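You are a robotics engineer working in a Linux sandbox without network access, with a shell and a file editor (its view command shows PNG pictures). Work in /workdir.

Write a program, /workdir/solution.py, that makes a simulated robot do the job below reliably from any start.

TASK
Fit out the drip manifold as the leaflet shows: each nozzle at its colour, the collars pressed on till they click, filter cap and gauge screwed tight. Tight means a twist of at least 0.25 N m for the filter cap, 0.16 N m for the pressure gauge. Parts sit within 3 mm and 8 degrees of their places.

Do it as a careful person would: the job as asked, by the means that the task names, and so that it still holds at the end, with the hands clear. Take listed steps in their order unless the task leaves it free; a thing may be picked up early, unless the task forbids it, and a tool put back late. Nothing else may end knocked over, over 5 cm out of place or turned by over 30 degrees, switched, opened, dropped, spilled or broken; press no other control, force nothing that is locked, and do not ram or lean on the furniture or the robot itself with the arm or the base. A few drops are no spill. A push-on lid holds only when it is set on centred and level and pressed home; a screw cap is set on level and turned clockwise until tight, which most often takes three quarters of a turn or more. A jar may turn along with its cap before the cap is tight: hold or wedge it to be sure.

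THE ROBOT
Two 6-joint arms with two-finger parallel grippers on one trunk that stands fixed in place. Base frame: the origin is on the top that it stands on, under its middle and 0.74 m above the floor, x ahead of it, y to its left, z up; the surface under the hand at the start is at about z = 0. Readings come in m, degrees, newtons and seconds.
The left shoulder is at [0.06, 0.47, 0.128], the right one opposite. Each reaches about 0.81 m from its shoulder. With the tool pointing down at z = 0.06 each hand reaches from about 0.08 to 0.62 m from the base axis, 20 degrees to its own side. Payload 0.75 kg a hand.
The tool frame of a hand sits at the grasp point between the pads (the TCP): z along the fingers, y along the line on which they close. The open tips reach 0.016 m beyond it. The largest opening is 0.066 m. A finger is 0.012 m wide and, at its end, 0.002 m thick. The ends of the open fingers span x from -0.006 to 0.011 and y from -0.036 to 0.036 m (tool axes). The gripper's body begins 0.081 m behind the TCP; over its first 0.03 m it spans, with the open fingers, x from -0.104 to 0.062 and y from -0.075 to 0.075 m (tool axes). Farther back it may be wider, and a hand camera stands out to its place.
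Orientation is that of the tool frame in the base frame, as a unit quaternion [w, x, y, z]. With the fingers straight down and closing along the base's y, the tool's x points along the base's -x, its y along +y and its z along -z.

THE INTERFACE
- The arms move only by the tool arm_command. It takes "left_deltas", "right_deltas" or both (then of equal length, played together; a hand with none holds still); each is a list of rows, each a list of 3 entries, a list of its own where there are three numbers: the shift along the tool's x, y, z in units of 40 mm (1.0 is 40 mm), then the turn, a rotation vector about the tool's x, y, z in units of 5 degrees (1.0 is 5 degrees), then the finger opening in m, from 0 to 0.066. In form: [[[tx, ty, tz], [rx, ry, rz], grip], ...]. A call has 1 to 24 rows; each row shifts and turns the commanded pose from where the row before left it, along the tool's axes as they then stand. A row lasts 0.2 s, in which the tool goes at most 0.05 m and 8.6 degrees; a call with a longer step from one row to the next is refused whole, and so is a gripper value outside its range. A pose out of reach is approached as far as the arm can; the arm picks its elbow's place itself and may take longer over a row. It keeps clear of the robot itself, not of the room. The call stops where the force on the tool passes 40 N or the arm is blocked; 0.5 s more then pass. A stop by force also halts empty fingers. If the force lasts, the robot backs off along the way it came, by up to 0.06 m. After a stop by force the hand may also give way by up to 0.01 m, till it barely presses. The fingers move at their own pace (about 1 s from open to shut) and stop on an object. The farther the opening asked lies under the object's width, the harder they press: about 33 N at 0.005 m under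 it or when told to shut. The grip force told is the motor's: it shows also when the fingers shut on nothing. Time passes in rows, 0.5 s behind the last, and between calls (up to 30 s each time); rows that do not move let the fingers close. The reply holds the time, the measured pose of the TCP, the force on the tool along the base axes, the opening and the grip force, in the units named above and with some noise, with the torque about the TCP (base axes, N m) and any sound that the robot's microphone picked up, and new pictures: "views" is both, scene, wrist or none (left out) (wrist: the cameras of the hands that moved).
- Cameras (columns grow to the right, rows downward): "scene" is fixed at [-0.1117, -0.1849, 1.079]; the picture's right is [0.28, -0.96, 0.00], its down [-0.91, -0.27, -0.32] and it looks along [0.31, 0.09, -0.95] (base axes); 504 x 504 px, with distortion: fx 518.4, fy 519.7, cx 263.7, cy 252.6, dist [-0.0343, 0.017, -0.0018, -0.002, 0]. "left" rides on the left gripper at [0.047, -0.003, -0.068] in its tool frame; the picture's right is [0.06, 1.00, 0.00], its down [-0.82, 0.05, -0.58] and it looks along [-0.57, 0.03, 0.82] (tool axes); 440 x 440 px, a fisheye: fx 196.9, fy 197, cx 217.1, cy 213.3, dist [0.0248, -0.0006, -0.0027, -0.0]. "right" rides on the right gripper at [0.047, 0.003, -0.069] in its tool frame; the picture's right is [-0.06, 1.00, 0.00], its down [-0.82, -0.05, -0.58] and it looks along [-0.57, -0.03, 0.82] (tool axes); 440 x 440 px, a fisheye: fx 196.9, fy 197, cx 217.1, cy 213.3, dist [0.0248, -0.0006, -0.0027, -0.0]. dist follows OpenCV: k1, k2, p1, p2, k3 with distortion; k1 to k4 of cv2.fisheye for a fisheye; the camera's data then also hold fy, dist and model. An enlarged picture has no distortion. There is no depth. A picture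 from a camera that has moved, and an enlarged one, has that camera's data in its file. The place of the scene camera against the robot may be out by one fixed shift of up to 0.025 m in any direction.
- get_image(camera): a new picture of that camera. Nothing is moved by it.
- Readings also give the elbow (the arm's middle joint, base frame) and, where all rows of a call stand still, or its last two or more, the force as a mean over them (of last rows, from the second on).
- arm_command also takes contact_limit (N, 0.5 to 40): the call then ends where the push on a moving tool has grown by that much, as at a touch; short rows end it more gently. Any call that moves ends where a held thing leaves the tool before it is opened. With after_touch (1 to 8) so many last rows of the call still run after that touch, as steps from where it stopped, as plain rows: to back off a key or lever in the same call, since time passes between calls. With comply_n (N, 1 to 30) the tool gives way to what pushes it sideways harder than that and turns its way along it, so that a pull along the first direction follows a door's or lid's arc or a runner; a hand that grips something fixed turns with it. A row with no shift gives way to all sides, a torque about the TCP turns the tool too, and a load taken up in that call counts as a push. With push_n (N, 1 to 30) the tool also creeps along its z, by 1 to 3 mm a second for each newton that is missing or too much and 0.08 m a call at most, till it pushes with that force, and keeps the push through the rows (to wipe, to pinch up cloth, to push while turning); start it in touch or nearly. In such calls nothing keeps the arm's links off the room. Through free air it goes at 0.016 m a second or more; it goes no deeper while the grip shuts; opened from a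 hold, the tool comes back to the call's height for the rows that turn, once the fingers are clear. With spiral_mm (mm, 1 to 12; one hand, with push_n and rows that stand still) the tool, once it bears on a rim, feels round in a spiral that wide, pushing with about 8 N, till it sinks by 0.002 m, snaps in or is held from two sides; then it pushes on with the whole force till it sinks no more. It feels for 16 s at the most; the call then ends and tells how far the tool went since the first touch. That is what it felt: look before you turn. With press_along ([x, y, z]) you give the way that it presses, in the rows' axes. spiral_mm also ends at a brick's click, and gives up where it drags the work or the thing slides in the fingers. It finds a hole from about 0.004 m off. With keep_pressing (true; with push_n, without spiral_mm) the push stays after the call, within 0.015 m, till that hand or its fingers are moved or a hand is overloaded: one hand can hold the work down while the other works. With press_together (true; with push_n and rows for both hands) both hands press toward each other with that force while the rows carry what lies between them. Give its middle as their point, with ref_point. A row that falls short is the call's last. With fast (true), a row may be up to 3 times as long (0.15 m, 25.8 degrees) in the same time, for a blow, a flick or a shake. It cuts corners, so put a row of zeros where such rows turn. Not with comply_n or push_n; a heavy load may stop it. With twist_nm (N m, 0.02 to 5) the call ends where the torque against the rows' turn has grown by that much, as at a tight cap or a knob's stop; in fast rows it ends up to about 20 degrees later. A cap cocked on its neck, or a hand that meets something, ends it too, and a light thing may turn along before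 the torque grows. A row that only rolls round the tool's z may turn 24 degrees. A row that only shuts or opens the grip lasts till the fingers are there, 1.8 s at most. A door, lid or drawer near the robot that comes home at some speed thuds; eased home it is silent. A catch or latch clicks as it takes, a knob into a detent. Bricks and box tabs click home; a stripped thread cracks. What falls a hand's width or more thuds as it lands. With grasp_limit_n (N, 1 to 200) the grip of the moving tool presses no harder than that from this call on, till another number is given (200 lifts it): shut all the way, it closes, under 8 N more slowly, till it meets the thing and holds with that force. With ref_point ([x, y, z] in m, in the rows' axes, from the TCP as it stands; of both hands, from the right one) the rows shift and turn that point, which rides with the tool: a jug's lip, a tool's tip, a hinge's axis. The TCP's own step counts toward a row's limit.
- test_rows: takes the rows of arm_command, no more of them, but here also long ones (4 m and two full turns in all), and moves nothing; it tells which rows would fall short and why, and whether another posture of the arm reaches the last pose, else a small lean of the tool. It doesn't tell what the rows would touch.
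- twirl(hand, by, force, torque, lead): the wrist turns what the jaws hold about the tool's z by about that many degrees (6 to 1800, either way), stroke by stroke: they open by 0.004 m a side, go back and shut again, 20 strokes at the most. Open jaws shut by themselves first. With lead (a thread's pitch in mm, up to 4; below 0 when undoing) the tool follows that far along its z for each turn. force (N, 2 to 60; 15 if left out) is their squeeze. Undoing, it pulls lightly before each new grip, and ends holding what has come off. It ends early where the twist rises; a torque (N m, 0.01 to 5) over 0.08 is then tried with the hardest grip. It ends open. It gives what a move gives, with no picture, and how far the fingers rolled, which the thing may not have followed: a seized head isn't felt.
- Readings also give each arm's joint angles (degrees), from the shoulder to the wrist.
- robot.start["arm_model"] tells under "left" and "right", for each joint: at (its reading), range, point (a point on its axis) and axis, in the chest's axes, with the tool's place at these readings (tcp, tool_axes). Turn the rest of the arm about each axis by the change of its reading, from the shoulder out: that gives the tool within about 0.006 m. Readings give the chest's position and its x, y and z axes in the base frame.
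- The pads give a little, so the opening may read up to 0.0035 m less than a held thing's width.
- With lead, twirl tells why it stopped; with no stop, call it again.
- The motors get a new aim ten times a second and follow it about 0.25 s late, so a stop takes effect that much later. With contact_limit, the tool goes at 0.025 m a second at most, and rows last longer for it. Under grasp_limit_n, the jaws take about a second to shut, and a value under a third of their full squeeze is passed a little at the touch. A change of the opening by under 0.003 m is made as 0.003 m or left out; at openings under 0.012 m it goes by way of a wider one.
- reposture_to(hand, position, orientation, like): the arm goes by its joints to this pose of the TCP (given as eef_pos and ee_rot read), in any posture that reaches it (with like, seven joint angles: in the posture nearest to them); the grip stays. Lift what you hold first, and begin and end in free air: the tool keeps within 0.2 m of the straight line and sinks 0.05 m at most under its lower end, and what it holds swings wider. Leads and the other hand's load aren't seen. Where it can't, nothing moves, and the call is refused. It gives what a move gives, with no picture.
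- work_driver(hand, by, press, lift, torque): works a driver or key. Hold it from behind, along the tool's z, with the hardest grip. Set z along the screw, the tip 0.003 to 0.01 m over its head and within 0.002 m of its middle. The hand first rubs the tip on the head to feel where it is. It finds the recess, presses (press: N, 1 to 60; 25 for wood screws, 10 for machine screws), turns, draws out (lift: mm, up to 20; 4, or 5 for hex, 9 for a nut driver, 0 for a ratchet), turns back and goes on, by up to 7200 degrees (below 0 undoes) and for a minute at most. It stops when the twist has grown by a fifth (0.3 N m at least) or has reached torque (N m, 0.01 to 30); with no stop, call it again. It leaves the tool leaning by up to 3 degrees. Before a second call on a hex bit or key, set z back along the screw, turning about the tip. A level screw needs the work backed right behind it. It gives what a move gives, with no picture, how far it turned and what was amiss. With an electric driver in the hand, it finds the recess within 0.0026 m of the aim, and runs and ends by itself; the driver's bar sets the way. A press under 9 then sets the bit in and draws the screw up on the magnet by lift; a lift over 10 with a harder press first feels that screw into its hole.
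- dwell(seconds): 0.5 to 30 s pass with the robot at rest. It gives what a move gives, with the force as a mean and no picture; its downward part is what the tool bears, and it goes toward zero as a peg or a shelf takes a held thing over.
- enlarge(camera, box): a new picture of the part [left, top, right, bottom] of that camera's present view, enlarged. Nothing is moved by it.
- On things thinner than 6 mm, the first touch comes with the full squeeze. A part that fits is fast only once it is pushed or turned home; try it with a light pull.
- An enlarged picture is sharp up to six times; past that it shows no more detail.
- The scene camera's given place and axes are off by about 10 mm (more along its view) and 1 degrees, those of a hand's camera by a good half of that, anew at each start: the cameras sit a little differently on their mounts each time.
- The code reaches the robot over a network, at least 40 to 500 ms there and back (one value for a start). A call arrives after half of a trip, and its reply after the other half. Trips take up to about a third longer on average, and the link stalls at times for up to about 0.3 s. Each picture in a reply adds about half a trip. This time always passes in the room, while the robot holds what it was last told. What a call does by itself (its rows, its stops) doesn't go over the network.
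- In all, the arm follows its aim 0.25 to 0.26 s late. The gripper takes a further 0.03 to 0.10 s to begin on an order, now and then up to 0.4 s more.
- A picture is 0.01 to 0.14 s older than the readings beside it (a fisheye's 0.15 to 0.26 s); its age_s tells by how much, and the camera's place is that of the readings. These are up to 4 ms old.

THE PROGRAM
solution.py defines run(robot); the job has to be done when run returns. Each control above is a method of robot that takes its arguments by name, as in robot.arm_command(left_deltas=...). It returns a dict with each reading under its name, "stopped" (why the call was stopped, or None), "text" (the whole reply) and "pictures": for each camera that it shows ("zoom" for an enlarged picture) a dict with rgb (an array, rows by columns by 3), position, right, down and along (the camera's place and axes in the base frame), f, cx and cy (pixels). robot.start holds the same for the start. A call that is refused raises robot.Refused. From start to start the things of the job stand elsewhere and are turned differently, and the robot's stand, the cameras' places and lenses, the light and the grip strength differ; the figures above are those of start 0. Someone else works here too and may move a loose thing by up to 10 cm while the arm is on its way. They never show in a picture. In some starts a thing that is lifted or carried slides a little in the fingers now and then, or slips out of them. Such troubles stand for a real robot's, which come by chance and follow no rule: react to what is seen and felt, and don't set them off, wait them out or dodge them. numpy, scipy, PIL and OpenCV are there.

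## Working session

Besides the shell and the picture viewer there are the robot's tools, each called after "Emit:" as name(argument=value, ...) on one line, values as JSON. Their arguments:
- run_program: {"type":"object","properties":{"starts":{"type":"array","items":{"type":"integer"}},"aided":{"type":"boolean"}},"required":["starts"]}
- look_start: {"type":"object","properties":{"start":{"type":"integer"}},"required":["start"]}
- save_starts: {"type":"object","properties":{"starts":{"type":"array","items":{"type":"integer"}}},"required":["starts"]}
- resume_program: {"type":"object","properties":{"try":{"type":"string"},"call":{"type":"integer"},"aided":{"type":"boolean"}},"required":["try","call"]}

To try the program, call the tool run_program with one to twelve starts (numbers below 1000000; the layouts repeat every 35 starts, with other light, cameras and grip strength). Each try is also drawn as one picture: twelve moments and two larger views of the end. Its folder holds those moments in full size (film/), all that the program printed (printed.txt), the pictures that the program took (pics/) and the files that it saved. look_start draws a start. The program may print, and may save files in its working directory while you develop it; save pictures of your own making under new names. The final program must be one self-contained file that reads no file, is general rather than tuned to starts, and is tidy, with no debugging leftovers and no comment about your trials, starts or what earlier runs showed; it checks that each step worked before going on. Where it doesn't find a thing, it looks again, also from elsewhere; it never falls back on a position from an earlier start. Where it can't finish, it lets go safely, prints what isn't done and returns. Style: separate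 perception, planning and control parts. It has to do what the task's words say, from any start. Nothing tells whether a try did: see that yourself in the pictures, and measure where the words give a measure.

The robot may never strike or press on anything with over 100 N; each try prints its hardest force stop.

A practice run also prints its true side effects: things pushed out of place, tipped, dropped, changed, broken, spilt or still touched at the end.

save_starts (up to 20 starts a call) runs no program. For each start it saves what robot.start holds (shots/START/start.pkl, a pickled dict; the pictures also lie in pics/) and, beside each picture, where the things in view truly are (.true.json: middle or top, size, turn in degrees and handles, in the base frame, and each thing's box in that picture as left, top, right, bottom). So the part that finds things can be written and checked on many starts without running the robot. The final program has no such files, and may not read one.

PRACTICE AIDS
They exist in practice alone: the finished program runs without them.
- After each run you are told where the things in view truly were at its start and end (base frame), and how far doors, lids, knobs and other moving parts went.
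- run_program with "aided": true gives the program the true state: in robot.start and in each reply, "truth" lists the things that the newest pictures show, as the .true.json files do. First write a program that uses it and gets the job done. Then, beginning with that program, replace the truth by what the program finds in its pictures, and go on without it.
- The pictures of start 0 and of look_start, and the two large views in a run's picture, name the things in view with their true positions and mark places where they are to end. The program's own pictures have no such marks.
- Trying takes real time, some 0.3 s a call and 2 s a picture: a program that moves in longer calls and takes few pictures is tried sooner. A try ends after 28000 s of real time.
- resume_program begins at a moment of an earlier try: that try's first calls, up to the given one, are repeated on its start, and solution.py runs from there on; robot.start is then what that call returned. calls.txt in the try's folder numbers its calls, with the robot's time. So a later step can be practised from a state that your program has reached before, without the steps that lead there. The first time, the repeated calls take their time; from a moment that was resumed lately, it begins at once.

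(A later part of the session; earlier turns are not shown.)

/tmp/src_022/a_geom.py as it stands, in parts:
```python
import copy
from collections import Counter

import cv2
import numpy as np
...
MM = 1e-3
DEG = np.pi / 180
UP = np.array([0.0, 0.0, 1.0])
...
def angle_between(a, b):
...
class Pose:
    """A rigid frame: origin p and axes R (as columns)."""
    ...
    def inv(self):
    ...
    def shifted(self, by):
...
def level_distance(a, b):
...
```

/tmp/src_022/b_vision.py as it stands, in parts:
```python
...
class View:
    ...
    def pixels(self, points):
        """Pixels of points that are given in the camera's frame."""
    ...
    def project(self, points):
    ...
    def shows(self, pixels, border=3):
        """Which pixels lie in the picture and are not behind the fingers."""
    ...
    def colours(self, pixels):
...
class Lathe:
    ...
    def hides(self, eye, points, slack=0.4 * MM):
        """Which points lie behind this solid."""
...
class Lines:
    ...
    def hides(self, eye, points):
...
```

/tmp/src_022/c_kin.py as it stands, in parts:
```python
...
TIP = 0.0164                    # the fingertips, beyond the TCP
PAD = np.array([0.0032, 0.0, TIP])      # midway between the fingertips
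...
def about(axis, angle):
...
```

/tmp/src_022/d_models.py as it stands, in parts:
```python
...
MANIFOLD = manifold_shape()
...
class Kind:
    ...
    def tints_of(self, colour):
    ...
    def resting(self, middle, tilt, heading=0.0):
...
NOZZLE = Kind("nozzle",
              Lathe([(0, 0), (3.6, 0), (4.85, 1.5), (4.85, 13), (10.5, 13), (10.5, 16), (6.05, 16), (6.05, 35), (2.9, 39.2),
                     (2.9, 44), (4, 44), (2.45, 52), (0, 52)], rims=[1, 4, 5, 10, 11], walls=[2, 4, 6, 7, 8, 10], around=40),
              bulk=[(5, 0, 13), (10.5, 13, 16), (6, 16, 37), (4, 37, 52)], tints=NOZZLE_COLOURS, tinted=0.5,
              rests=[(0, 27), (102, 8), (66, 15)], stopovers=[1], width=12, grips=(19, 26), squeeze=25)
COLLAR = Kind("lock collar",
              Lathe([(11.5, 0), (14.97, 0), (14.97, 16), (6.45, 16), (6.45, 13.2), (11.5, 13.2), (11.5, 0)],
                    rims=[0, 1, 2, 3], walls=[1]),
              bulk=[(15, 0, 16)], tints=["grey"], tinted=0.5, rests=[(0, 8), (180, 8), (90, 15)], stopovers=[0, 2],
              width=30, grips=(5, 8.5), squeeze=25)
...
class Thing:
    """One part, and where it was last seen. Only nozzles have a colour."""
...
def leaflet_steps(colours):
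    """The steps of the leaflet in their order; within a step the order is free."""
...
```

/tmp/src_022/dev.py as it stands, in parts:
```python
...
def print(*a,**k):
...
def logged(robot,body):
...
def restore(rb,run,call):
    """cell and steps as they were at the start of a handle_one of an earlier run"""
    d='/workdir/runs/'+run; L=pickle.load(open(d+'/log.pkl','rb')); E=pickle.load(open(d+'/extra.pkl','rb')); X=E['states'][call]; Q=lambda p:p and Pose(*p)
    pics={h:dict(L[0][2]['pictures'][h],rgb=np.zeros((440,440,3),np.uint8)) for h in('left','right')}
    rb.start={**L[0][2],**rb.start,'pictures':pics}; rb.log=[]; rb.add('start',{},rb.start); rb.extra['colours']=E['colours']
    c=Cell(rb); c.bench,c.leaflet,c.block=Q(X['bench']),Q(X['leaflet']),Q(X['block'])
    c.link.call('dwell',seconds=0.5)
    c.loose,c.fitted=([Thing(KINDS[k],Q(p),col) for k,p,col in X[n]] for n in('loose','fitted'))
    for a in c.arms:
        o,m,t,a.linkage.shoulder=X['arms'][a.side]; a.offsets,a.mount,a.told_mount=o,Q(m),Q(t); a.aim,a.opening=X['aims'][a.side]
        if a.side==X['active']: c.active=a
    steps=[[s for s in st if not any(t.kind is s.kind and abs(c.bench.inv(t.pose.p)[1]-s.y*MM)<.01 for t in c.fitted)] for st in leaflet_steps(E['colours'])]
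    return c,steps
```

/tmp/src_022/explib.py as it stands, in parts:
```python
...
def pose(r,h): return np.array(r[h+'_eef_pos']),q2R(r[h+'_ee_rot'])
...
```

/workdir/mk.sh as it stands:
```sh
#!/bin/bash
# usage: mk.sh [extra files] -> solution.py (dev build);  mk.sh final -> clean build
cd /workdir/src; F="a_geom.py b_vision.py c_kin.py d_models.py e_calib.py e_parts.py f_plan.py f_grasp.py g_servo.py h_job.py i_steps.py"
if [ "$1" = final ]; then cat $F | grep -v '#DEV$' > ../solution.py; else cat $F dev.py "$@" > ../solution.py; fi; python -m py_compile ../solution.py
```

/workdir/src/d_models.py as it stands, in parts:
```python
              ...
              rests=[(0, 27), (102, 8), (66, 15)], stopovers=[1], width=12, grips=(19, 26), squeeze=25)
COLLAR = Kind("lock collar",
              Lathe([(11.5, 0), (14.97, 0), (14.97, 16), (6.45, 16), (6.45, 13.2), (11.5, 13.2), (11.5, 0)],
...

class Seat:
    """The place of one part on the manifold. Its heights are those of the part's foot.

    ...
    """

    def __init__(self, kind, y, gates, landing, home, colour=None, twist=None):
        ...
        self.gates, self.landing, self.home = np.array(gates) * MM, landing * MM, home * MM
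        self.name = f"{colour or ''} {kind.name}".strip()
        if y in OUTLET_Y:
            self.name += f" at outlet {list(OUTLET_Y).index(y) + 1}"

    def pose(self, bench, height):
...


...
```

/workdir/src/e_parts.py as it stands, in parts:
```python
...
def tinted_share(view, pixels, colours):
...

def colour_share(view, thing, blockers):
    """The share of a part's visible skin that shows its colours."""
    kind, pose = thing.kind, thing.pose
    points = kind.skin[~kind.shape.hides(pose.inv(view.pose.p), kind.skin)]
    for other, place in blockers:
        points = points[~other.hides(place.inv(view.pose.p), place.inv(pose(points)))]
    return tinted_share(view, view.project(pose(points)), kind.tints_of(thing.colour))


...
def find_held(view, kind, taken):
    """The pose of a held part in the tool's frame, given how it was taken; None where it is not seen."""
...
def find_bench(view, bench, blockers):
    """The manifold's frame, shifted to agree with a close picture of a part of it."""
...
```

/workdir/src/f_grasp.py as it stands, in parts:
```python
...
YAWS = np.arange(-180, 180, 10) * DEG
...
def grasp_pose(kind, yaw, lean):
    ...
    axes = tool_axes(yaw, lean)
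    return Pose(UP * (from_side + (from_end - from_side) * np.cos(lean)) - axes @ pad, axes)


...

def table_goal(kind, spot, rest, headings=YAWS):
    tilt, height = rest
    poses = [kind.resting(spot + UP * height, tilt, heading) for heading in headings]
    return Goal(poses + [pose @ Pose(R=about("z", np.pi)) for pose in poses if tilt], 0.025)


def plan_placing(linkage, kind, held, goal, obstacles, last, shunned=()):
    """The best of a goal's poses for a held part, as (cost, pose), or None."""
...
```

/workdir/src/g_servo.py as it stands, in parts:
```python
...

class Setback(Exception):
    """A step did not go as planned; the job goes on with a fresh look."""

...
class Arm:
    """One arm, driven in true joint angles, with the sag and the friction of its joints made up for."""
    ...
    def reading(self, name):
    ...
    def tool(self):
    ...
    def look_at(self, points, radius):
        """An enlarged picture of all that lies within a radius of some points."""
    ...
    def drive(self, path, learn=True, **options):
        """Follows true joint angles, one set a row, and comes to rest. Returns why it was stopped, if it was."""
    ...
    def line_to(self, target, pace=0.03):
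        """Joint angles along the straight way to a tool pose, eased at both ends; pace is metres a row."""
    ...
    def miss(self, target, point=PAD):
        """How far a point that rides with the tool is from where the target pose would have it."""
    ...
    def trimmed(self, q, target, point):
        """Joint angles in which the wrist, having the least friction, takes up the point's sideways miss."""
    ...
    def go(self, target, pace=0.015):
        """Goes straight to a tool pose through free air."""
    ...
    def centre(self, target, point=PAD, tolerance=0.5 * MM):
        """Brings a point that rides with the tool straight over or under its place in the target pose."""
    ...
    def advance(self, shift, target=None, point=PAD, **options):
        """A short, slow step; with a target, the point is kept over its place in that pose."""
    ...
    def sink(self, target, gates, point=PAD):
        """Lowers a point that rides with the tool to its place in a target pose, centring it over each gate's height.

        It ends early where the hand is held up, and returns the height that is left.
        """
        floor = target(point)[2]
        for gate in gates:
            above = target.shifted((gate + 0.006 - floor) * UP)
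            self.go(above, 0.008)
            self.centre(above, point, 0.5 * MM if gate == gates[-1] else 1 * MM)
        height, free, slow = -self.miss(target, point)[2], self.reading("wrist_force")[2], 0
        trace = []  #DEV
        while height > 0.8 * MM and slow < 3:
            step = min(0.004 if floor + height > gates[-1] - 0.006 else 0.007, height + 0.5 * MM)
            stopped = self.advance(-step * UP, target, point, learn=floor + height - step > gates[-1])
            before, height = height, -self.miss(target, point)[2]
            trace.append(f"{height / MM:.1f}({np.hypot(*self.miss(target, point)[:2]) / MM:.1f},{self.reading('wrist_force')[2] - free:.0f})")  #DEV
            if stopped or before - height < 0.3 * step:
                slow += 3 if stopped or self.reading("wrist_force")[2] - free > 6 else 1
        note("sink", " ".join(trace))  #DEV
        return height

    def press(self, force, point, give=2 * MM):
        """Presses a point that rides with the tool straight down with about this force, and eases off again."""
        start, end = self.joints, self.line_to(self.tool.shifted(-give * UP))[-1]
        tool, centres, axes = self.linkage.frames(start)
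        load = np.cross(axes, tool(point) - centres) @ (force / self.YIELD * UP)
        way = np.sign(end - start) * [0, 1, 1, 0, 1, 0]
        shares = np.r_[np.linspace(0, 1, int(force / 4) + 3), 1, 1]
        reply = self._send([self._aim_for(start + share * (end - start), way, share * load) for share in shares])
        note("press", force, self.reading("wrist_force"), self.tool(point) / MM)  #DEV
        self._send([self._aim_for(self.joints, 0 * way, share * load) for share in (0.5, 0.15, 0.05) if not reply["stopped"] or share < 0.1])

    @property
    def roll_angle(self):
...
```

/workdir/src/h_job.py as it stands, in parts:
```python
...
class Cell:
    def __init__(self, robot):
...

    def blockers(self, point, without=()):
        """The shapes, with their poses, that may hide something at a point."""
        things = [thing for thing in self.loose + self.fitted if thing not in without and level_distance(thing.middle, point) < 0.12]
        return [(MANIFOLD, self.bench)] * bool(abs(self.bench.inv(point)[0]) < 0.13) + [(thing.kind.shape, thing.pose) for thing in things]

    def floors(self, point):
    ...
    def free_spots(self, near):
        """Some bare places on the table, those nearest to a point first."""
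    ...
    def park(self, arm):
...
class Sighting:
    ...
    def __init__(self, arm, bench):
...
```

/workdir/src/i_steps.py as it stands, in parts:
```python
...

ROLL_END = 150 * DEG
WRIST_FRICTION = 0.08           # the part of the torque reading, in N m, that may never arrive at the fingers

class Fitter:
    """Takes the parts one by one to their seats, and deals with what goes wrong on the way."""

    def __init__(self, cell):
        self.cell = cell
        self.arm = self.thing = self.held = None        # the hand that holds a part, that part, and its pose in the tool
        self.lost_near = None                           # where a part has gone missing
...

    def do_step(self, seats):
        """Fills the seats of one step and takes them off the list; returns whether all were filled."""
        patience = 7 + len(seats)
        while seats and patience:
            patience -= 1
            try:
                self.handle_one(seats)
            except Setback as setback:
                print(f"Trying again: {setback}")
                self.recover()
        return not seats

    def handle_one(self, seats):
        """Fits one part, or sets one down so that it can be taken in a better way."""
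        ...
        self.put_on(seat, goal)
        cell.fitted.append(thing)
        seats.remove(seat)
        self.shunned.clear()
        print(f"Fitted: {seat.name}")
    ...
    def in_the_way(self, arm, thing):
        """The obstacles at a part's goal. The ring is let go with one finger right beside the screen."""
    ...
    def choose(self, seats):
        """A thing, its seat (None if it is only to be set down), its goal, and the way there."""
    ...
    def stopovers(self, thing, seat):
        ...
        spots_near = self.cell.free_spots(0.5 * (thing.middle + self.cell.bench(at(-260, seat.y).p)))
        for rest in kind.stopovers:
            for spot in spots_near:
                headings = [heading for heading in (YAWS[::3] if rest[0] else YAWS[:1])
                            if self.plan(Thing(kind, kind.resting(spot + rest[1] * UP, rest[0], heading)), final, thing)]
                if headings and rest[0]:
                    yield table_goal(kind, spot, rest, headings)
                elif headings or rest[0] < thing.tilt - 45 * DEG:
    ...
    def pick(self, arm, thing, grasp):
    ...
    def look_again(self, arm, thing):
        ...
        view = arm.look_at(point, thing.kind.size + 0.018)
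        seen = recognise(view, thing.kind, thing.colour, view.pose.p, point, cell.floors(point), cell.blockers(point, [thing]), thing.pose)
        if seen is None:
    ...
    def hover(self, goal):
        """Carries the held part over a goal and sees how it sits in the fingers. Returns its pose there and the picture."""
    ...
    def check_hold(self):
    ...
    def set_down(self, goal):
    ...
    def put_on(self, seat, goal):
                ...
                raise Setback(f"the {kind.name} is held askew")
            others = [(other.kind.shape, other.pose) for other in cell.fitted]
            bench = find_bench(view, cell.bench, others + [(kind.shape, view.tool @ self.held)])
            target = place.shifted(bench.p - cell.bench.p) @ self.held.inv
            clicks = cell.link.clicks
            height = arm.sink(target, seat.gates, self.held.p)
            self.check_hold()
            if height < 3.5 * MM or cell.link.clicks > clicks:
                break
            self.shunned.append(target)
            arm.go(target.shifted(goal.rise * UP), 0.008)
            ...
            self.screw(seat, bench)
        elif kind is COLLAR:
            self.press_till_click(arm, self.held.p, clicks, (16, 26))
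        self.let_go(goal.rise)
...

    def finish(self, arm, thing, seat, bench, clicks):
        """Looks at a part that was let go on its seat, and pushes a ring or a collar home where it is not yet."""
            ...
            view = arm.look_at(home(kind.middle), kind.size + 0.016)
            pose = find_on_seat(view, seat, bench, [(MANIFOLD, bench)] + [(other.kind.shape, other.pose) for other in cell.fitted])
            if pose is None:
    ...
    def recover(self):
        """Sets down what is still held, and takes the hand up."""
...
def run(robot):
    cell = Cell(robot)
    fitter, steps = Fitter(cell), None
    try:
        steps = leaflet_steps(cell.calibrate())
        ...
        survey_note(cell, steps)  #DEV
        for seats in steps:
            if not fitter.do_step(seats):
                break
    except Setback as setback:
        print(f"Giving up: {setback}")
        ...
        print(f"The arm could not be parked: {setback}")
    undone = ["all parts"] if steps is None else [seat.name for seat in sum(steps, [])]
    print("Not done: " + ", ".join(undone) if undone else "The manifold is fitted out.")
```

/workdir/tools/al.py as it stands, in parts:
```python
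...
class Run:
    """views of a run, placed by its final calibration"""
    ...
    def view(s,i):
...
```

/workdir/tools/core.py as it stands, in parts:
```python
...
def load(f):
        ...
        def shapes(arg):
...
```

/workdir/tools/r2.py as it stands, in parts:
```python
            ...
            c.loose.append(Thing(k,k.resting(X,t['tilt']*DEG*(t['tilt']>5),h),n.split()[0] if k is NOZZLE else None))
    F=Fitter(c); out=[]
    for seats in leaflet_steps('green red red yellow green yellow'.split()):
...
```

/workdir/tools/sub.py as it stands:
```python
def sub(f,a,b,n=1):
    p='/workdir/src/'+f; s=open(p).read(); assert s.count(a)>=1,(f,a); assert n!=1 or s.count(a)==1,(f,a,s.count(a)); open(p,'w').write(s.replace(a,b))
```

```bash
cd /workdir/tools && cat > u3.py <<'E'
exec(open('al.py').read())
note=lambda *a:None
for r in sys.argv[1:]:
    R=Run(r); tr=open(R.dir+'/trace.txt').read().split('\n'); on=False; print(r,'bench',R.bench.p/MM,'offs',R.arms['right'].offsets/DEG)
    for j,l in enumerate(tr):
        if '==' in l: on='lock collar' in l
        if on and ' bench ' in l:
            c=int(l[1:l.index(']')]); i=[i for i,p in enumerate(R.pics) if p['call']==c][0]; v=R.view(i)
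            T=[t for t in R.pics[i]['truth'] if 'collar' in t['name'] and t['centre'][2]>.1]
            if not T: continue
            t=T[0]; g=Pose([3.2*MM,0,TIP+5*MM],np.diag([-1.,1,-1]))
            h=find_held(v,COLLAR,g)
            if h is None: continue
            P=v.tool@h; b=find_bench(v,R.bench,[(COLLAR.shape,P)])
            nxt=[x for x in tr[j:j+2] if 'sink' in x]
            print(' ',c,'est tilt %.1f'%(angle_between(P.axis,UP)/DEG),'true',t['tilt'],'rel',(P(COLLAR.middle)-b.p-(np.array(t['centre'])-[.310,-.090,0]))/MM,'q',(v.joints/DEG).round(),nxt and nxt[0].split()[-1])
E
python u3.py 023_start0 023_start14
```

```text
023_start0 bench [309.55 -93.66   0.  ] offs [ 0.68  0.09  0.05 -3.26  0.62  0.87]
  450 est tilt 0.5 true 0 rel [ 0.97  1.12 -1.21] q [ 60.  32.  57.   9.  79. 149.] 6.1(1.8,7)
  468 est tilt 3.7 true 3 rel [ 2.24  0.02 -0.93] q [  67.   38.   46.   -9.   90. -114.] 3.7(0.9,6)
  483 est tilt 4.2 true 3 rel [1.94 0.34 0.3 ] q [  71.   30.   64.  -22.   73. -114.] 5.3(1.8,4)
  527 est tilt 0.6 true 1 rel [ 1.56 -0.35 -0.63] q [ 63.  47.  27.   3. 105. -68.] 0.3(0.5,-0)
  555 est tilt 0.6 true 0 rel [ 1.45 -0.29 -0.12] q [ 60.  33.  55.   3.  92. -70.] 5.6(0.9,7)
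  570 est tilt 1.5 true 2 rel [ 0.59 -0.55 -0.69] q [ 60.  34.  53.   3.  93. -29.] -0.0(0.3,2)
  602 est tilt 0.8 true 0 rel [-0.07 -0.62 -0.14] q [ 57.  23.  70.   3.  86. -32.] 5.2(1.7,4)
  624 est tilt 4.2 true 4 rel [ 0.42 -0.57 -1.15] q [57. 25. 69.  4. 87.  7.] -0.6(0.4,2)
  654 est tilt 0.6 true 0 rel [ 0.13 -0.39 -0.6 ] q [54. 16. 82.  3. 82.  4.] -0.0(0.7,2)
  692 est tilt 0.6 true 0 rel [-0.38  0.08 -0.56] q [50.  9. 92.  3. 79. 10.] -0.1(0.8,2)
  723 est tilt 1.1 true 1 rel [-1.18 -0.46  0.63] q [ 21.   9. 106.  49.  85.  58.] 6.9(0.5,11)
  735 est tilt 0.7 true 1 rel [-0.7  -0.47 -0.06] q [ 29.  26.  81.  35. 110.  40.] 6.2(0.2,12)
  748 est tilt 3.2 true 3 rel [-0.61  0.43  0.87] q [ 21. -10. 130.  62.  54.  77.] 6.4(1.5,16)
  784 est tilt 0.6 true 0 rel [-0.83  0.08  0.65] q [ 71.  -8. 128. -53.  57. -78.] 6.8(1.0,14)
  798 est tilt 1.2 true 1 rel [-0.78  0.76  0.29] q [ 71.  -9. 128. -54.  57. -78.] 17.3(2.2,8)
  813 est tilt 0.3 true 0 rel [-0.58 -0.15  0.53] q [ 29.  26.  80.  35. 111.  40.] 6.9(0.5,11)
  846 est tilt 1.3 true 1 rel [-0.69  0.31  0.7 ] q [ 21.   9. 106.  48.  85.  58.] -0.1(1.2,1)
023_start14 bench [307.09 -88.95   0.  ] offs [-0.68  0.02 -0.08  3.35 -0.31 -1.09]
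  415 est tilt 0.3 true 1 rel [-0.49  1.23 -1.05] q [64. 34. 54. -2. 80. -6.] 0.4(1.0,-1)
  446 est tilt 0.6 true 0 rel [-0.71 -0.05 -0.82] q [62. 35. 51. -3. 94. -8.] -0.6(0.4,1)
  482 est tilt 0.6 true 0 rel [ 0.22  0.06 -0.4 ] q [60. 25. 67. -4. 88.  9.] -0.6(0.7,-1)
  516 est tilt 0.6 true 0 rel [ 0.87 -0.32 -1.37] q [56. 17. 81. -3. 83. -4.] -0.1(0.8,2)
  543 est tilt 0.6 true 0 rel [ 0.91 -0.03 -0.45] q [53. 10. 90. -3. 80. -8.] 0.8(0.5,-0)
  571 est tilt 0.5 true 0 rel [ 1.05 -0.05 -0.28] q [48.  3. 99. -3. 78. -2.] 0.4(0.4,-1)
```

```bash
cd /workdir/tools && cat > u4.py <<'E'
exec(open('al.py').read())
note=lambda *a:None
for r in sys.argv[1:]:
    R=Run(r); tr=open(R.dir+'/trace.txt').read().split('\n'); on=False; out=[]
    S=leaflet_steps(R.extra['colours']); fitted=[Thing(s.kind,s.pose(R.bench,s.home),s.colour) for st in S[:5] for s in st]
    for j,l in enumerate(tr):
        if '==' in l: on='lock collar at' in l and int(l.split('outlet ')[1][0])
        if on and ' bench ' in l:
            c=int(l[1:l.index(']')]); i=[i for i,p in enumerate(R.pics) if p['call']==c][0]; v=R.view(i)
            h=find_held(v,COLLAR,Pose([3.2*MM,0,TIP+5*MM],np.diag([-1.,1,-1])))
            if h is None: continue
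            t=fitted[3+on]; bl=[(MANIFOLD,R.bench),(COLLAR.shape,v.tool@h)]+[(o.kind.shape,o.pose) for o in fitted if o is not t]
            pts=NOZZLE.skin[~NOZZLE.shape.hides(t.pose.inv(v.pose.p),NOZZLE.skin)]
            for o,pl in bl: pts=pts[~o.hides(pl.inv(v.pose.p),pl.inv(t.pose(pts)))]
            out.append(f'{c}:{v.shows(v.project(t.pose(pts))).sum()},{colour_share(v,t,bl):.2f}')
    print(r,' '.join(out))
E
python u4.py 023_start0 023_start14 023_start7 023_start1 022_start2 022_start3
```

```text
023_start0 450:24,0.83 468:14,1.00 483:77,0.00 527:84,0.00 555:62,1.00 570:69,1.00 602:69,0.94 624:67,0.93 654:79,0.97 692:73,0.99 723:7,0.71 735:5,0.00 748:17,0.82 784:12,0.67 798:11,0.64 813:9,1.00 846:9,0.78
023_start14 415:87,0.92 446:66,0.98 482:68,0.97 516:50,0.96 543:54,0.98 571:67,0.99
023_start7 411:69,0.96 444:69,0.96 493:72,0.90 526:71,0.99 590:77,0.99 616:82,0.98
023_start1 472:98,0.86 503:46,1.00 537:53,1.00 569:29,0.93 599:47,0.91 631:58,0.93
022_start2 426:81,0.98 450:48,0.98 477:39,1.00 508:47,0.98 532:49,0.98 564:52,0.92
022_start3 396:68,0.99 428:65,0.97 464:65,0.97 490:67,1.00 520:59,0.97 553:68,0.99
```

```bash
cd /workdir && python - <<'E'
exec(open('/workdir/tools/sub.py').read())
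# grasp height
sub('f_grasp.py','''    return Pose(UP * (from_side + (from_end - from_side) * np.cos(lean)) - axes @ pad, axes)''',
'''    height = from_side + (from_end - from_side) * np.sign(np.cos(lean)) * (1 - abs(np.sin(lean)))
    return Pose(UP * height - axes @ pad, axes)''')
# table goals that leave room for low fingertips
sub('f_grasp.py','''def table_goal(kind, spot, rest, headings=YAWS):
    tilt, height = rest
    poses = [kind.resting(spot + UP * height, tilt, heading) for heading in headings]
''','''def table_goal(kind, spot, rest, headings=YAWS, drop=0.0):
    tilt, height = rest
    poses = [kind.resting(spot + UP * (height + drop), tilt, heading) for heading in headings]
''')
# sink / lower / stir
sub('g_servo.py','''        """Lowers a point that rides with the tool to its place in a target pose, centring it over each gate's height.

        It ends early where the hand is held up, and returns the height that is left.
        """
        floor = target(point)[2]
        for gate in gates:
            above = target.shifted((gate + 0.006 - floor) * UP)
            self.go(above, 0.008)
            self.centre(above, point, 0.5 * MM if gate == gates[-1] else 1 * MM)
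        height, free, slow = -self.miss(target, point)[2], self.reading("wrist_force")[2], 0
        trace = []  #DEV
        while height > 0.8 * MM and slow < 3:
            step = min(0.004 if floor + height > gates[-1] - 0.006 else 0.007, height + 0.5 * MM)
            stopped = self.advance(-step * UP, target, point, learn=floor + height - step > gates[-1])
            before, height = height, -self.miss(target, point)[2]
            trace.append(f"{height / MM:.1f}({np.hypot(*self.miss(target, point)[:2]) / MM:.1f},{self.reading('wrist_force')[2] - free:.0f})")  #DEV
            if stopped or before - height < 0.3 * step:
                slow += 3 if stopped or self.reading("wrist_force")[2] - free > 6 else 1
        note("sink", " ".join(trace))  #DEV
        return height
''','''        """Lowers a point that rides with the tool to its place in a target pose, centring it over each gate's height.

        Where the hand is held up on the way, it feels round for the opening. Returns the height that is left.
        """
        floor = target(point)[2]
        for gate in gates:
            above = target.shifted((gate + 0.006 - floor) * UP)
            self.go(above, 0.008)
            self.centre(above, point, 0.5 * MM if gate == gates[-1] else 1 * MM)
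        height, free, slow = -self.miss(target, point)[2], self.reading("wrist_force")[2], 0
        circles = [1.2 * MM, 2 * MM, 1.6 * MM, 2.6 * MM]
        trace = []  #DEV
        while height > 0.8 * MM and slow < 3:
            step = min(0.004 if floor + height > gates[-1] - 0.006 else 0.007, height + 0.5 * MM)
            stopped = self.advance(-step * UP, target, point, learn=floor + height - step > gates[-1])
            before, height = height, -self.miss(target, point)[2]
            trace.append(f"{height / MM:.1f}({np.hypot(*self.miss(target, point)[:2]) / MM:.1f},{self.reading('wrist_force')[2] - free:.0f})")  #DEV
            if stopped or before - height < 0.3 * step:
                slow += 3 if stopped or self.reading("wrist_force")[2] - free > 5 else 1
            while slow >= 2 and height > SEATED and circles and self.holding:
                self.stir(target, point, circles.pop(0))
                before, height = height, -self.miss(target, point)[2]
                trace.append(f"o{height / MM:.1f}({np.hypot(*self.miss(target, point)[:2]) / MM:.1f},{self.reading('wrist_force')[2] - free:.0f})")  #DEV
                slow *= before - height < 1.2 * MM
        note("sink", " ".join(trace))  #DEV
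        return height

    def stir(self, target, point, radius):
        """Moves a point that rides with the tool in a circle round its place, bearing down lightly."""
        low = self.line_to(self.tool.shifted(-2.5 * MM * UP))[-1]
        circle = [target.shifted(radius * about("z", angle)[0]) for angle in np.arange(15) * np.pi / 6]
        self.drive([self.trimmed(low, place, point) for place in circle + [target]], learn=False)
''')
sub('g_servo.py','''class Setback(Exception):''','''SEATED = 3.5 * MM               # a part that is held up no higher than this over its place has arrived


class Setback(Exception):''')
E
cat > src/x_stir.py <<'E'


def _stir_test(rb):
    cell,steps=restore(rb,'023_start0',544)
    F=Fitter(cell); seats=steps[5]
    thing,seat,goal,(_,grasp,arm)=F.choose(seats); F.pick(arm,thing,grasp)
    place,view=F.hover(goal)
    bench=find_bench(view,cell.bench,[(o.kind.shape,o.pose) for o in cell.fitted]+[(COLLAR.shape,view.tool@F.held)])
    target=place.shifted(bench.p-cell.bench.p)@F.held.inv
    arm.sink(target.shifted(0.011*UP),seat.gates,F.held.p)
    for dx,dy in ((0,0),(1.2,0),(0,1.2),(-1.2,0),(0,-1.2),(1.4,1.4),(-1.4,1.4),(-1.4,-1.4),(1.4,-1.4),(0,0)):
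        t=target.shifted(np.array([dx,dy,2])*MM); note('offset',dx,dy)
        h=arm.sink(t,[0.0705],F.held.p)
        arm.go(t.shifted(0.008*UP),0.004)
        v=arm.look_at([arm.tool(F.held(COLLAR.middle))],0.03); s=find_held(v,COLLAR,F.held)
        if s is not None: F.held=s; target=place.shifted(bench.p-cell.bench.p)@F.held.inv
def run(robot): logged(robot,_stir_test)
E
./mk.sh x_stir.py
```

```text
(no output)
```

Emit:
resume_program(try="023_start0", call=544, aided=true)

```text
start 0: the program ran to its end; ended at 1350 s after 114 calls; force stops 0; side effects: drip collar2 is still touched; picture: runs/024_start0/film.png
truly, at the start (base frame, m): green nozzle middle [0.174, -0.32, 0.026], turned 46.0 degrees; red nozzle middle [0.098, -0.138, 0.026], turned 61.0 degrees; red nozzle middle [0.233, -0.289, 0.026], turned 84.0 degrees; yellow nozzle middle [0.137, -0.267, 0.026], turned -59.0 degrees; green nozzle middle [0.345, -0.355, 0.029], turned -90.0 degrees; yellow nozzle middle [0.271, -0.454, 0.026], turned 20.0 degrees; filter screen middle [0.172, -0.063, 0.031], turned -101.0 degrees; sealing ring middle [0.363, 0.366, 0.019], turned -108.0 degrees; lock collar middle [0.43, -0.002, 0.008], turned 76.0 degrees; lock collar middle [0.418, -0.062, 0.008], turned -120.0 degrees; lock collar middle [0.45, -0.191, 0.008], turned -122.0 degrees; lock collar middle [0.425, -0.264, 0.008], turned -10.0 degrees; lock collar middle [0.484, -0.324, 0.008], turned -173.0 degrees; lock collar middle [0.409, -0.467, 0.008], turned 35.0 degrees; filter cap middle [0.231, 0.342, 0.024], turned 180.0 degrees; pressure gauge middle [0.49, 0.323, 0.017], turned 148.0 degrees
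truly, at the end (base frame, m): green nozzle middle [0.428, 0.17, 0.008], turned 144.0 degrees; red nozzle middle [0.31, -0.021, 0.087], turned 56.0 degrees; red nozzle middle [0.31, -0.067, 0.087], turned 96.0 degrees; yellow nozzle middle [0.31, -0.113, 0.087], turned -68.0 degrees; green nozzle middle [0.31, -0.159, 0.087], turned -21.0 degrees; yellow nozzle middle [0.31, -0.205, 0.087], turned 60.0 degrees; filter screen middle [0.31, 0.165, 0.085], turned -72.0 degrees; sealing ring middle [0.309, 0.166, 0.078], turned -142.0 degrees; lock collar middle [0.081, -0.063, 0.015], turned 63.0 degrees; lock collar middle [0.31, 0.025, 0.073], turned -127.0 degrees; lock collar middle [0.31, -0.021, 0.082], turned -93.0 degrees; lock collar middle [0.425, -0.264, 0.008], turned -10.0 degrees; lock collar middle [0.484, -0.324, 0.008], turned -173.0 degrees; lock collar middle [0.409, -0.467, 0.008], turned 35.0 degrees; filter cap middle [0.31, 0.165, 0.104], turned 165.0 degrees; pressure gauge middle [0.31, 0.088, 0.083], turned 19.0 degrees
```

```bash
cd /workdir; cut -c1-220 runs/024_start0/trace.txt
```

```text
[3] recognise lock collar 0.78 145 0.95 [ 448.62 -196.14    8.01] 0.60
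[9] pick miss [ 0.21 -0.17  0.63] [ 35.  32.  85.  -0.  64. -65.]
[11] gap 29.00 22.8
[14] held 0.82 112 [-0.16 -0.16  0.06 -0.51 -0.44 -0.  ]
[14] bench 0.54 225 [-0.11 -0.65 -0.06]
[23] sink 23.1(0.8,0) 19.3(0.4,1) 15.9(0.4,-0) 12.2(0.2,1) 5.5(0.3,1) -0.0(0.8,2)
[23] offset 0 0
[28] sink 4.3(0.4,3) 4.2(0.5,10) o0.3(0.6,0)
[30] held 0.66 113 [-0.04  0.03 -0.01 -0.19 -0.37 -0.  ]
[30] offset 1.20 0
[36] sink 4.9(0.9,-0) 4.1(0.9,5) 3.9(1.0,1) o1.0(1.3,-1) -0.8(1.2,-1)
[38] held 0.64 112 [-0.08  0.1  -0.2  -0.46 -0.32 -0.01]
[38] offset 0 1.20
[45] sink 4.6(0.4,1) 4.5(0.3,6) o1.8(0.5,-1) -0.7(0.9,0)
[47] held 0.65 113 [ 0.05  0.03 -0.01 -0.11  0.19 -0.  ]
[47] offset -1.20 0
[56] sink 6.2(0.2,-0) 4.0(1.0,1) 0.6(0.5,2)
[58] held 0.60 113 [-0.03  0.02 -0.06 -0.47 -0.45 -0.01]
[58] offset 0 -1.20
[64] sink 4.7(0.7,0) 1.9(1.0,-0) 0.4(0.8,0)
[66] held 0.70 113 [-0.01 -0.01 -0.04  0.54  0.34  0.01]
[66] offset 1.40 1.40
[73] sink 6.2(0.8,0) 5.4(0.6,7) o5.4(0.6,8) o5.5(0.6,9) o5.5(0.6,7) o5.6(0.8,3)
[75] held 0.61 113 [ 0.1   0.04 -0.02 -0.3   0.48 -0.  ]
[75] offset -1.40 1.40
[83] sink 0.5(0.7,0)
[85] held 0.55 113 [ 0.49 -0.03 -0.04  0.12  2.04 -0.  ]
[85] offset -1.40 -1.40
[92] sink 5.8(0.2,0) 4.2(0.7,-1) 2.2(1.4,-0) 1.2(1.0,-2) -0.1(1.4,1)
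[94] held 0.65 111 [-0.19 -0.1  -0.21  0.55 -0.79 -0.01]
[94] offset 1.40 -1.40
[103] sink 8.8(1.5,2) 5.3(0.8,2) 3.6(0.5,7) -0.1(0.9,0)
[105] held 0.49 113 [-1.58 -0.07 -0.15  0.32 -6.15  0.01]
[105] offset 0 0
[112] sink 4.2(0.8,4) -1.5(0.4,0)
[114] held 0.62 112 [-0.02 -0.01 -0.04 -0.27 -1.15 -0.03]
[114] cpu 9.27
```

```bash
cd /workdir && python - <<'E'
exec(open('/workdir/tools/sub.py').read())
sub('d_models.py','''        self.name = f"{colour or ''} {kind.name}".strip()
''','''        self.thing = None               # the part that has been fitted here
        self.name = f"{colour or ''} {kind.name}".strip()
''')
sub('i_steps.py','''    def __init__(self, cell):
        self.cell = cell
''','''    def __init__(self, cell, steps):
        self.cell, self.steps = cell, steps
''')
sub('i_steps.py','''    def do_step(self, seats):
        """Fills the seats of one step and takes them off the list; returns whether all were filled."""
        patience = 7 + len(seats)
        while seats and patience:
            patience -= 1
            try:
                self.handle_one(seats)
            except Setback as setback:
                print(f"Trying again: {setback}")
                self.recover()
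        return not seats
''','''    def next_seats(self):
        """The empty seats of the first step that is not done."""
        empty = ([seat for seat in step if seat.thing is None] for step in self.steps)
        return next(filter(None, empty), [])

    def work(self):
        """Goes on till all is done, or till many tries in a row have brought the job no farther."""
        farthest, patience = 0, PATIENCE
        while self.next_seats() and patience:
            try:
                self.handle_one(self.next_seats())
            except Setback as setback:
                print(f"Trying again: {setback}")
                self.recover()
            patience = PATIENCE if len(self.cell.fitted) > farthest else patience - 1
            farthest = max(farthest, len(self.cell.fitted))
''')
sub('i_steps.py','''ROLL_END = 150 * DEG
''','''PATIENCE = 12                   # tries in a row
ROLL_END = 150 * DEG
''')
sub('i_steps.py','''        cell.fitted.append(thing)
        seats.remove(seat)
''','''        cell.fitted.append(thing)
        seat.thing = thing
''')
sub('i_steps.py','''            others = [(other.kind.shape, other.pose) for other in cell.fitted]
            bench = find_bench(view, cell.bench, others + [(kind.shape, view.tool @ self.held)])
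            target = place.shifted(bench.p - cell.bench.p) @ self.held.inv
            clicks = cell.link.clicks
            height = arm.sink(target, seat.gates, self.held.p)
            self.check_hold()
            if height < 3.5 * MM or cell.link.clicks > clicks:
                break
''','''            carried = [(kind.shape, view.tool @ self.held)]
            if kind is COLLAR:
                self.check_nozzle(seat, view, carried)
            bench = find_bench(view, cell.bench, shapes(cell.fitted) + carried)
            target = place.shifted(bench.p - cell.bench.p) @ self.held.inv
            clicks = cell.link.clicks
            height = arm.sink(target, seat.gates, self.held.p)
            self.check_hold()
            # A collar that is round its nozzle is not drawn up again, as it may take the nozzle along.
            if height < (0.014 if kind is COLLAR else SEATED):
                break
''')
sub('i_steps.py','''        elif kind is COLLAR:
            self.press_till_click''','''        elif kind is COLLAR and height < SEATED:
            self.press_till_click''')
sub('i_steps.py','''    def finish(self, arm, thing, seat, bench, clicks):''','''    def check_nozzle(self, seat, view, carried):
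        """Makes sure that the nozzle under a collar's seat is still there; if not, its seat counts as empty again."""
        cell = self.cell
        below = next(other for step in self.steps for other in step if other.kind is NOZZLE and other.y == seat.y)
        if is_gone(view, below.thing, [(MANIFOLD, cell.bench)] + shapes(cell.fitted, below.thing) + carried):
            cell.fitted.remove(below.thing)
            self.lost_near, below.thing = below.thing.middle, None
            raise Setback(f"the {below.name} is gone")

    def finish(self, arm, thing, seat, bench, clicks):''')
sub('i_steps.py','''[(MANIFOLD, bench)] + [(other.kind.shape, other.pose) for other in cell.fitted])''','''[(MANIFOLD, bench)] + shapes(cell.fitted))''')
sub('h_job.py','''        things = [thing for thing in self.loose + self.fitted if thing not in without and level_distance(thing.middle, point) < 0.12]
        return [(MANIFOLD, self.bench)] * bool(abs(self.bench.inv(point)[0]) < 0.13) + [(thing.kind.shape, thing.pose) for thing in things]
''','''        near = [thing for thing in self.loose + self.fitted if level_distance(thing.middle, point) < 0.12]
        return [(MANIFOLD, self.bench)] * bool(abs(self.bench.inv(point)[0]) < 0.13) + shapes(near, without)
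''')
sub('h_job.py','def blockers(self, point, without=()):','def blockers(self, point, without=None):')
sub('i_steps.py','cell.blockers(point, [thing])','cell.blockers(point, thing)')
sub('d_models.py','''class Seat:''','''def shapes(things, without=None):
    return [(thing.kind.shape, thing.pose) for thing in things if thing is not without]


class Seat:''')
sub('e_parts.py','''def colour_share(view, thing, blockers):
    """The share of a part's visible skin that shows its colours."""
    kind, pose = thing.kind, thing.pose
''','''def skin_pixels(view, thing, blockers):
    """Where a view would show points of a part's skin."""
    kind, pose = thing.kind, thing.pose
''')
sub('e_parts.py','''    return tinted_share(view, view.project(pose(points)), kind.tints_of(thing.colour))
''','''    pixels = view.project(pose(points))
    return pixels[view.shows(pixels)]


def colour_share(view, thing, blockers):
    """The share of a part's visible skin that shows its colours."""
    return tinted_share(view, skin_pixels(view, thing, blockers), thing.kind.tints_of(thing.colour))


def is_gone(view, thing, blockers):
    """Whether a picture shows a part's place well, and hardly any of its colour there."""
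    return len(skin_pixels(view, thing, blockers)) >= 20 and colour_share(view, thing, blockers) < 0.15
''')
sub('i_steps.py','''        for rest in kind.stopovers:
            for spot in self.cell.free_spots(arm.tool.p):
                goal = table_goal(kind, spot, rest)
                if plan_placing(arm.linkage, kind, self.held, goal, self.in_the_way(arm, self.thing), arm.joints):
                    return self.set_down(goal)
''','''        for rest, drop, spot in product(kind.stopovers, (0, 4 * MM, 9 * MM), self.cell.free_spots(arm.tool.p)):
            goal = table_goal(kind, spot, rest, drop=drop)
            if plan_placing(arm.linkage, kind, self.held, goal, self.in_the_way(arm, self.thing), arm.joints):
                return self.set_down(goal)
''')
sub('a_geom.py','''from collections import Counter
''','''from collections import Counter
from itertools import product
''')
sub('i_steps.py','''    fitter, steps = Fitter(cell), None
''','''    steps = None
''')
sub('i_steps.py','''        for seats in steps:
            if not fitter.do_step(seats):
                break
''','''        Fitter(cell, steps).work()
''')
sub('i_steps.py','''[seat.name for seat in sum(steps, [])]''','''[seat.name for seat in sum(steps, []) if seat.thing is None]''')
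sub('dev.py','''    steps=[[s for s in st if not any(t.kind is s.kind and abs(c.bench.inv(t.pose.p)[1]-s.y*MM)<.01 for t in c.fitted)] for st in leaflet_steps(E['colours'])]
''','''    steps=leaflet_steps(E['colours'])
    for s in sum(steps,[]): s.thing=next((t for t in c.fitted if t.kind is s.kind and abs(c.bench.inv(t.pose.p)[1]-s.y*MM)<.01),None)
''')
E
sed -i 's/F=Fitter(c); out/F=Fitter(c,[]); out/' tools/r2.py
python - <<'E'
import pickle
print(sorted(pickle.load(open('/workdir/runs/023_start0/extra.pkl','rb'))['states']))
E
cat > src/x_t.py <<'E'


def _t(rb):
    cell,steps=restore(rb,'023_start0',544)
    F=Fitter(cell,steps)
    # outlet 1 has a collar but no nozzle; test: release two collars high, then redo nozzle check
    real=Arm.sink; n=[0]
    def sink(s,target,gates,point=PAD):
        if s.holding and len(gates)==2 and n[0]<3:
            n[0]+=1; off=[(1.3,1.3),(0,0),(-1,1.5)][n[0]-1]
            return real(s,target.shifted(np.array([*off,7.5])*MM),gates,point)+7.5*MM
        return real(s,target,gates,point)
    Arm.sink=sink
    for _ in range(3):
        try: F.handle_one(F.next_seats())
        except Setback as e: print('again',e); F.recover()
def run(robot): logged(robot,_t)
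E
./mk.sh x_t.py
```

```text
[94, 122, 155, 211, 274, 300, 320, 344, 388, 418, 438, 504, 544, 589, 643, 677, 712, 772, 834]
```

Emit:
resume_program(try="023_start0", call=544, aided=true)

```text
start 0: the program ran to its end; ended at 1383 s after 130 calls; force stops 0; side effects: none; picture: runs/025_start0/film.png
truly, at the start (base frame, m): green nozzle middle [0.174, -0.32, 0.026], turned 46.0 degrees; red nozzle middle [0.098, -0.138, 0.026], turned 61.0 degrees; red nozzle middle [0.233, -0.289, 0.026], turned 84.0 degrees; yellow nozzle middle [0.137, -0.267, 0.026], turned -59.0 degrees; green nozzle middle [0.345, -0.355, 0.029], turned -90.0 degrees; yellow nozzle middle [0.271, -0.454, 0.026], turned 20.0 degrees; filter screen middle [0.172, -0.063, 0.031], turned -101.0 degrees; sealing ring middle [0.363, 0.366, 0.019], turned -108.0 degrees; lock collar middle [0.43, -0.002, 0.008], turned 76.0 degrees; lock collar middle [0.418, -0.062, 0.008], turned -120.0 degrees; lock collar middle [0.45, -0.191, 0.008], turned -122.0 degrees; lock collar middle [0.425, -0.264, 0.008], turned -10.0 degrees; lock collar middle [0.484, -0.324, 0.008], turned -173.0 degrees; lock collar middle [0.409, -0.467, 0.008], turned 35.0 degrees; filter cap middle [0.231, 0.342, 0.024], turned 180.0 degrees; pressure gauge middle [0.49, 0.323, 0.017], turned 148.0 degrees
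truly, at the end (base frame, m): green nozzle middle [0.428, 0.17, 0.008], turned 144.0 degrees; red nozzle middle [0.31, -0.021, 0.087], turned 56.0 degrees; red nozzle middle [0.31, -0.067, 0.087], turned 96.0 degrees; yellow nozzle middle [0.31, -0.113, 0.087], turned -66.0 degrees; green nozzle middle [0.31, -0.159, 0.087], turned -21.0 degrees; yellow nozzle middle [0.31, -0.205, 0.087], turned 60.0 degrees; sealing ring middle [0.309, 0.166, 0.078], turned -142.0 degrees; lock collar middle [0.081, -0.063, 0.015], turned 63.0 degrees; lock collar middle [0.31, 0.025, 0.073], turned -127.0 degrees; lock collar middle [0.31, -0.021, 0.073], turned -89.0 degrees; lock collar middle [0.31, -0.067, 0.073], turned 19.0 degrees; lock collar middle [0.31, -0.113, 0.073], turned -119.0 degrees; lock collar middle [0.409, -0.467, 0.008], turned 35.0 degrees; filter cap middle [0.31, 0.165, 0.104], turned 165.0 degrees; pressure gauge middle [0.31, 0.088, 0.083], turned 19.0 degrees; nozzle block middle [0.32, -0.355, 0.008], turned -90.0 degrees
```

```bash
cd /workdir && cut -c1-200 runs/025_start0/trace.txt
```

```text
[1] == lock collar at outlet 2 right [ 447.73 -196.12    7.73] 0.29 lean 0.00
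[3] recognise lock collar 0.79 145 0.96 [ 448.41 -195.84    8.12] 0.55
[6] pick miss [ 0.18  0.23 -0.33] [ 35.  32.  84.   0.  64. -64.]
[8] gap 29.00 22.5
[11] held 0.82 113 [-0.16 -0.16  0.2  -0.32 -0.47 -0.  ]
[11] bench 0.53 224 [-0.1  -0.63 -0.28]
[23] sink 27.4(0.9,1) 22.4(0.4,1) 19.6(0.6,1) 15.6(0.7,3) 10.1(0.1,0) 3.2(0.7,2) 1.1(0.5,1) -0.0(0.4,1)
[26] on seat 0.82 113 [-0.26  0.12  1.84  0.2   0.55  0.  ]
[37] sink 32.8(1.0,0) 28.8(0.1,1) 24.5(0.4,-0) 19.1(0.4,0) 12.0(0.4,-1) 4.1(0.8,-1) 1.1(0.9,0) 0.3(0.4,0)
[38] press 18 [-1.5 -3.  15.6] [309.84 -24.78  81.68]
[40] !! snap None
[40] press 28 [-0.2  0.5 28.8] [310.12 -24.76  80.49]
[44] on seat 0.90 113 [-0.16  0.01  0.49  0.34  0.1   0.  ]
[44] >> Fitted: lock collar at outlet 2
[44] == lock collar at outlet 3 right [ 423.05 -268.91    8.81] 0.19 lean 0.00
[46] recognise lock collar 0.86 144 0.90 [ 423.45 -268.57    7.99] 0.32
[53] pick miss [-0.04 -0.78 -0.47] [ 29.  22. 101.   0.  57. -21.]
[55] gap 29.00 22.9
[58] held 0.80 115 [ 0.45 -0.28 -0.21  0.   -0.31  0.  ]
[58] bench 0.53 289 [-0.16 -0.14  0.52]
[71] sink 25.5(0.2,2) 21.6(0.8,1) 18.9(0.6,0) 15.9(0.3,1) 10.9(0.5,1) 3.8(0.5,1) 0.8(0.9,0)
[74] on seat 0.86 112 [-0.44 -0.17  1.12  0.39  0.16  0.  ]
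[86] sink 34.8(0.5,-0) 30.1(0.3,-0) 25.4(0.5,-0) 23.4(0.4,1) 17.2(0.3,0) 11.2(0.5,-0) 4.9(0.5,1) 1.3(0.8,0) 0.3(0.3,0)
[87] !! snap None
[87] press 18 [-3.2 -4.7 15.9] [309.45 -70.92  80.86]
[91] on seat 0.84 114 [-0.11  0.19 -0.35  0.34 -0.18  0.  ]
[91] >> Fitted: lock collar at outlet 3
[91] == lock collar at outlet 4 right [ 480.64 -329.11    7.99] 0.10 lean 0.00
[93] recognise lock collar 0.85 144 0.94 [ 481.38 -327.78    7.85] 0.40
[96] pick miss [ 0.32  0.19 -0.09] [18. 27. 93. -0. 60. 18.]
[98] gap 29.10 22.6
[101] held 0.84 114 [ 0.82 -0.2  -0.4  -0.4  -0.22 -0.  ]
[101] bench 0.59 294 [-0.25  0.19  0.82]
[111] sink 25.1(0.6,0) 21.8(1.2,1) 19.5(0.1,2) 16.5(0.4,0) 10.8(1.2,1) 5.2(0.5,0) 0.3(1.2,1)
[114] on seat 0.88 115 [ 0.41 -0.08  1.01  0.45 -0.04  0.  ]
[125] sink 32.4(0.9,0) 28.3(0.2,0) 25.4(1.1,0) 21.2(0.6,-0) 14.3(0.2,-0) 8.7(1.9,-0) 2.8(0.5,2) 0.6(0.6,1)
[126] !! snap None
[126] press 18 [ 1.5  1.6 16.6] [ 309.29 -116.32   81.03]
[130] on seat 0.88 111 [ 0.29  0.09 -0.46  0.21 -0.44  0.  ]
[130] >> Fitted: lock collar at outlet 4
[130] cpu 7.40
```

```bash
cd /workdir; cat > src/x_t.py <<'E'


def _t(rb):
    cell,steps=restore(rb,'023_start0',504)
    F=Fitter(cell,steps); F.work(); cell.park(cell.active)
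    print([s.name for s in F.next_seats()])
def run(robot): logged(robot,_t)
E
./mk.sh x_t.py
```

```text
(no output)
```

Emit:
resume_program(try="023_start0", call=504, aided=true)

```text
start 0: the program ran to its end; ended at 1579 s after 245 calls; force stops 0; side effects: none; picture: runs/026_start0/film.png
truly, at the start (base frame, m): green nozzle middle [0.174, -0.32, 0.026], turned 46.0 degrees; red nozzle middle [0.098, -0.138, 0.026], turned 61.0 degrees; red nozzle middle [0.233, -0.289, 0.026], turned 84.0 degrees; yellow nozzle middle [0.137, -0.267, 0.026], turned -59.0 degrees; green nozzle middle [0.345, -0.355, 0.029], turned -90.0 degrees; yellow nozzle middle [0.271, -0.454, 0.026], turned 20.0 degrees; filter screen middle [0.172, -0.063, 0.031], turned -101.0 degrees; sealing ring middle [0.363, 0.366, 0.019], turned -108.0 degrees; lock collar middle [0.43, -0.002, 0.008], turned 76.0 degrees; lock collar middle [0.418, -0.062, 0.008], turned -120.0 degrees; lock collar middle [0.45, -0.191, 0.008], turned -122.0 degrees; lock collar middle [0.425, -0.264, 0.008], turned -10.0 degrees; lock collar middle [0.484, -0.324, 0.008], turned -173.0 degrees; lock collar middle [0.409, -0.467, 0.008], turned 35.0 degrees; filter cap middle [0.231, 0.342, 0.024], turned 180.0 degrees; pressure gauge middle [0.49, 0.323, 0.017], turned 148.0 degrees
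truly, at the end (base frame, m): green nozzle middle [0.31, 0.025, 0.087], turned 121.0 degrees; red nozzle middle [0.31, -0.021, 0.087], turned 63.0 degrees; red nozzle middle [0.31, -0.067, 0.087], turned 99.0 degrees; yellow nozzle middle [0.31, -0.113, 0.087], turned -76.0 degrees; green nozzle middle [0.31, -0.159, 0.087], turned -21.0 degrees; yellow nozzle middle [0.31, -0.205, 0.087], turned 57.0 degrees; filter screen middle [0.31, 0.165, 0.085], turned -72.0 degrees; sealing ring middle [0.309, 0.166, 0.078], turned -142.0 degrees; lock collar middle [0.31, -0.205, 0.073], turned -67.0 degrees; lock collar middle [0.31, 0.025, 0.073], turned -113.0 degrees; lock collar middle [0.31, -0.021, 0.073], turned -84.0 degrees; lock collar middle [0.31, -0.067, 0.073], turned 20.0 degrees; lock collar middle [0.31, -0.113, 0.073], turned -133.0 degrees; lock collar middle [0.31, -0.159, 0.073], turned 86.0 degrees; filter cap middle [0.31, 0.165, 0.104], turned 165.0 degrees; pressure gauge middle [0.31, 0.088, 0.083], turned 19.0 degrees
[14] Trying again: the green nozzle at outlet 1 is gone
[245] []
```

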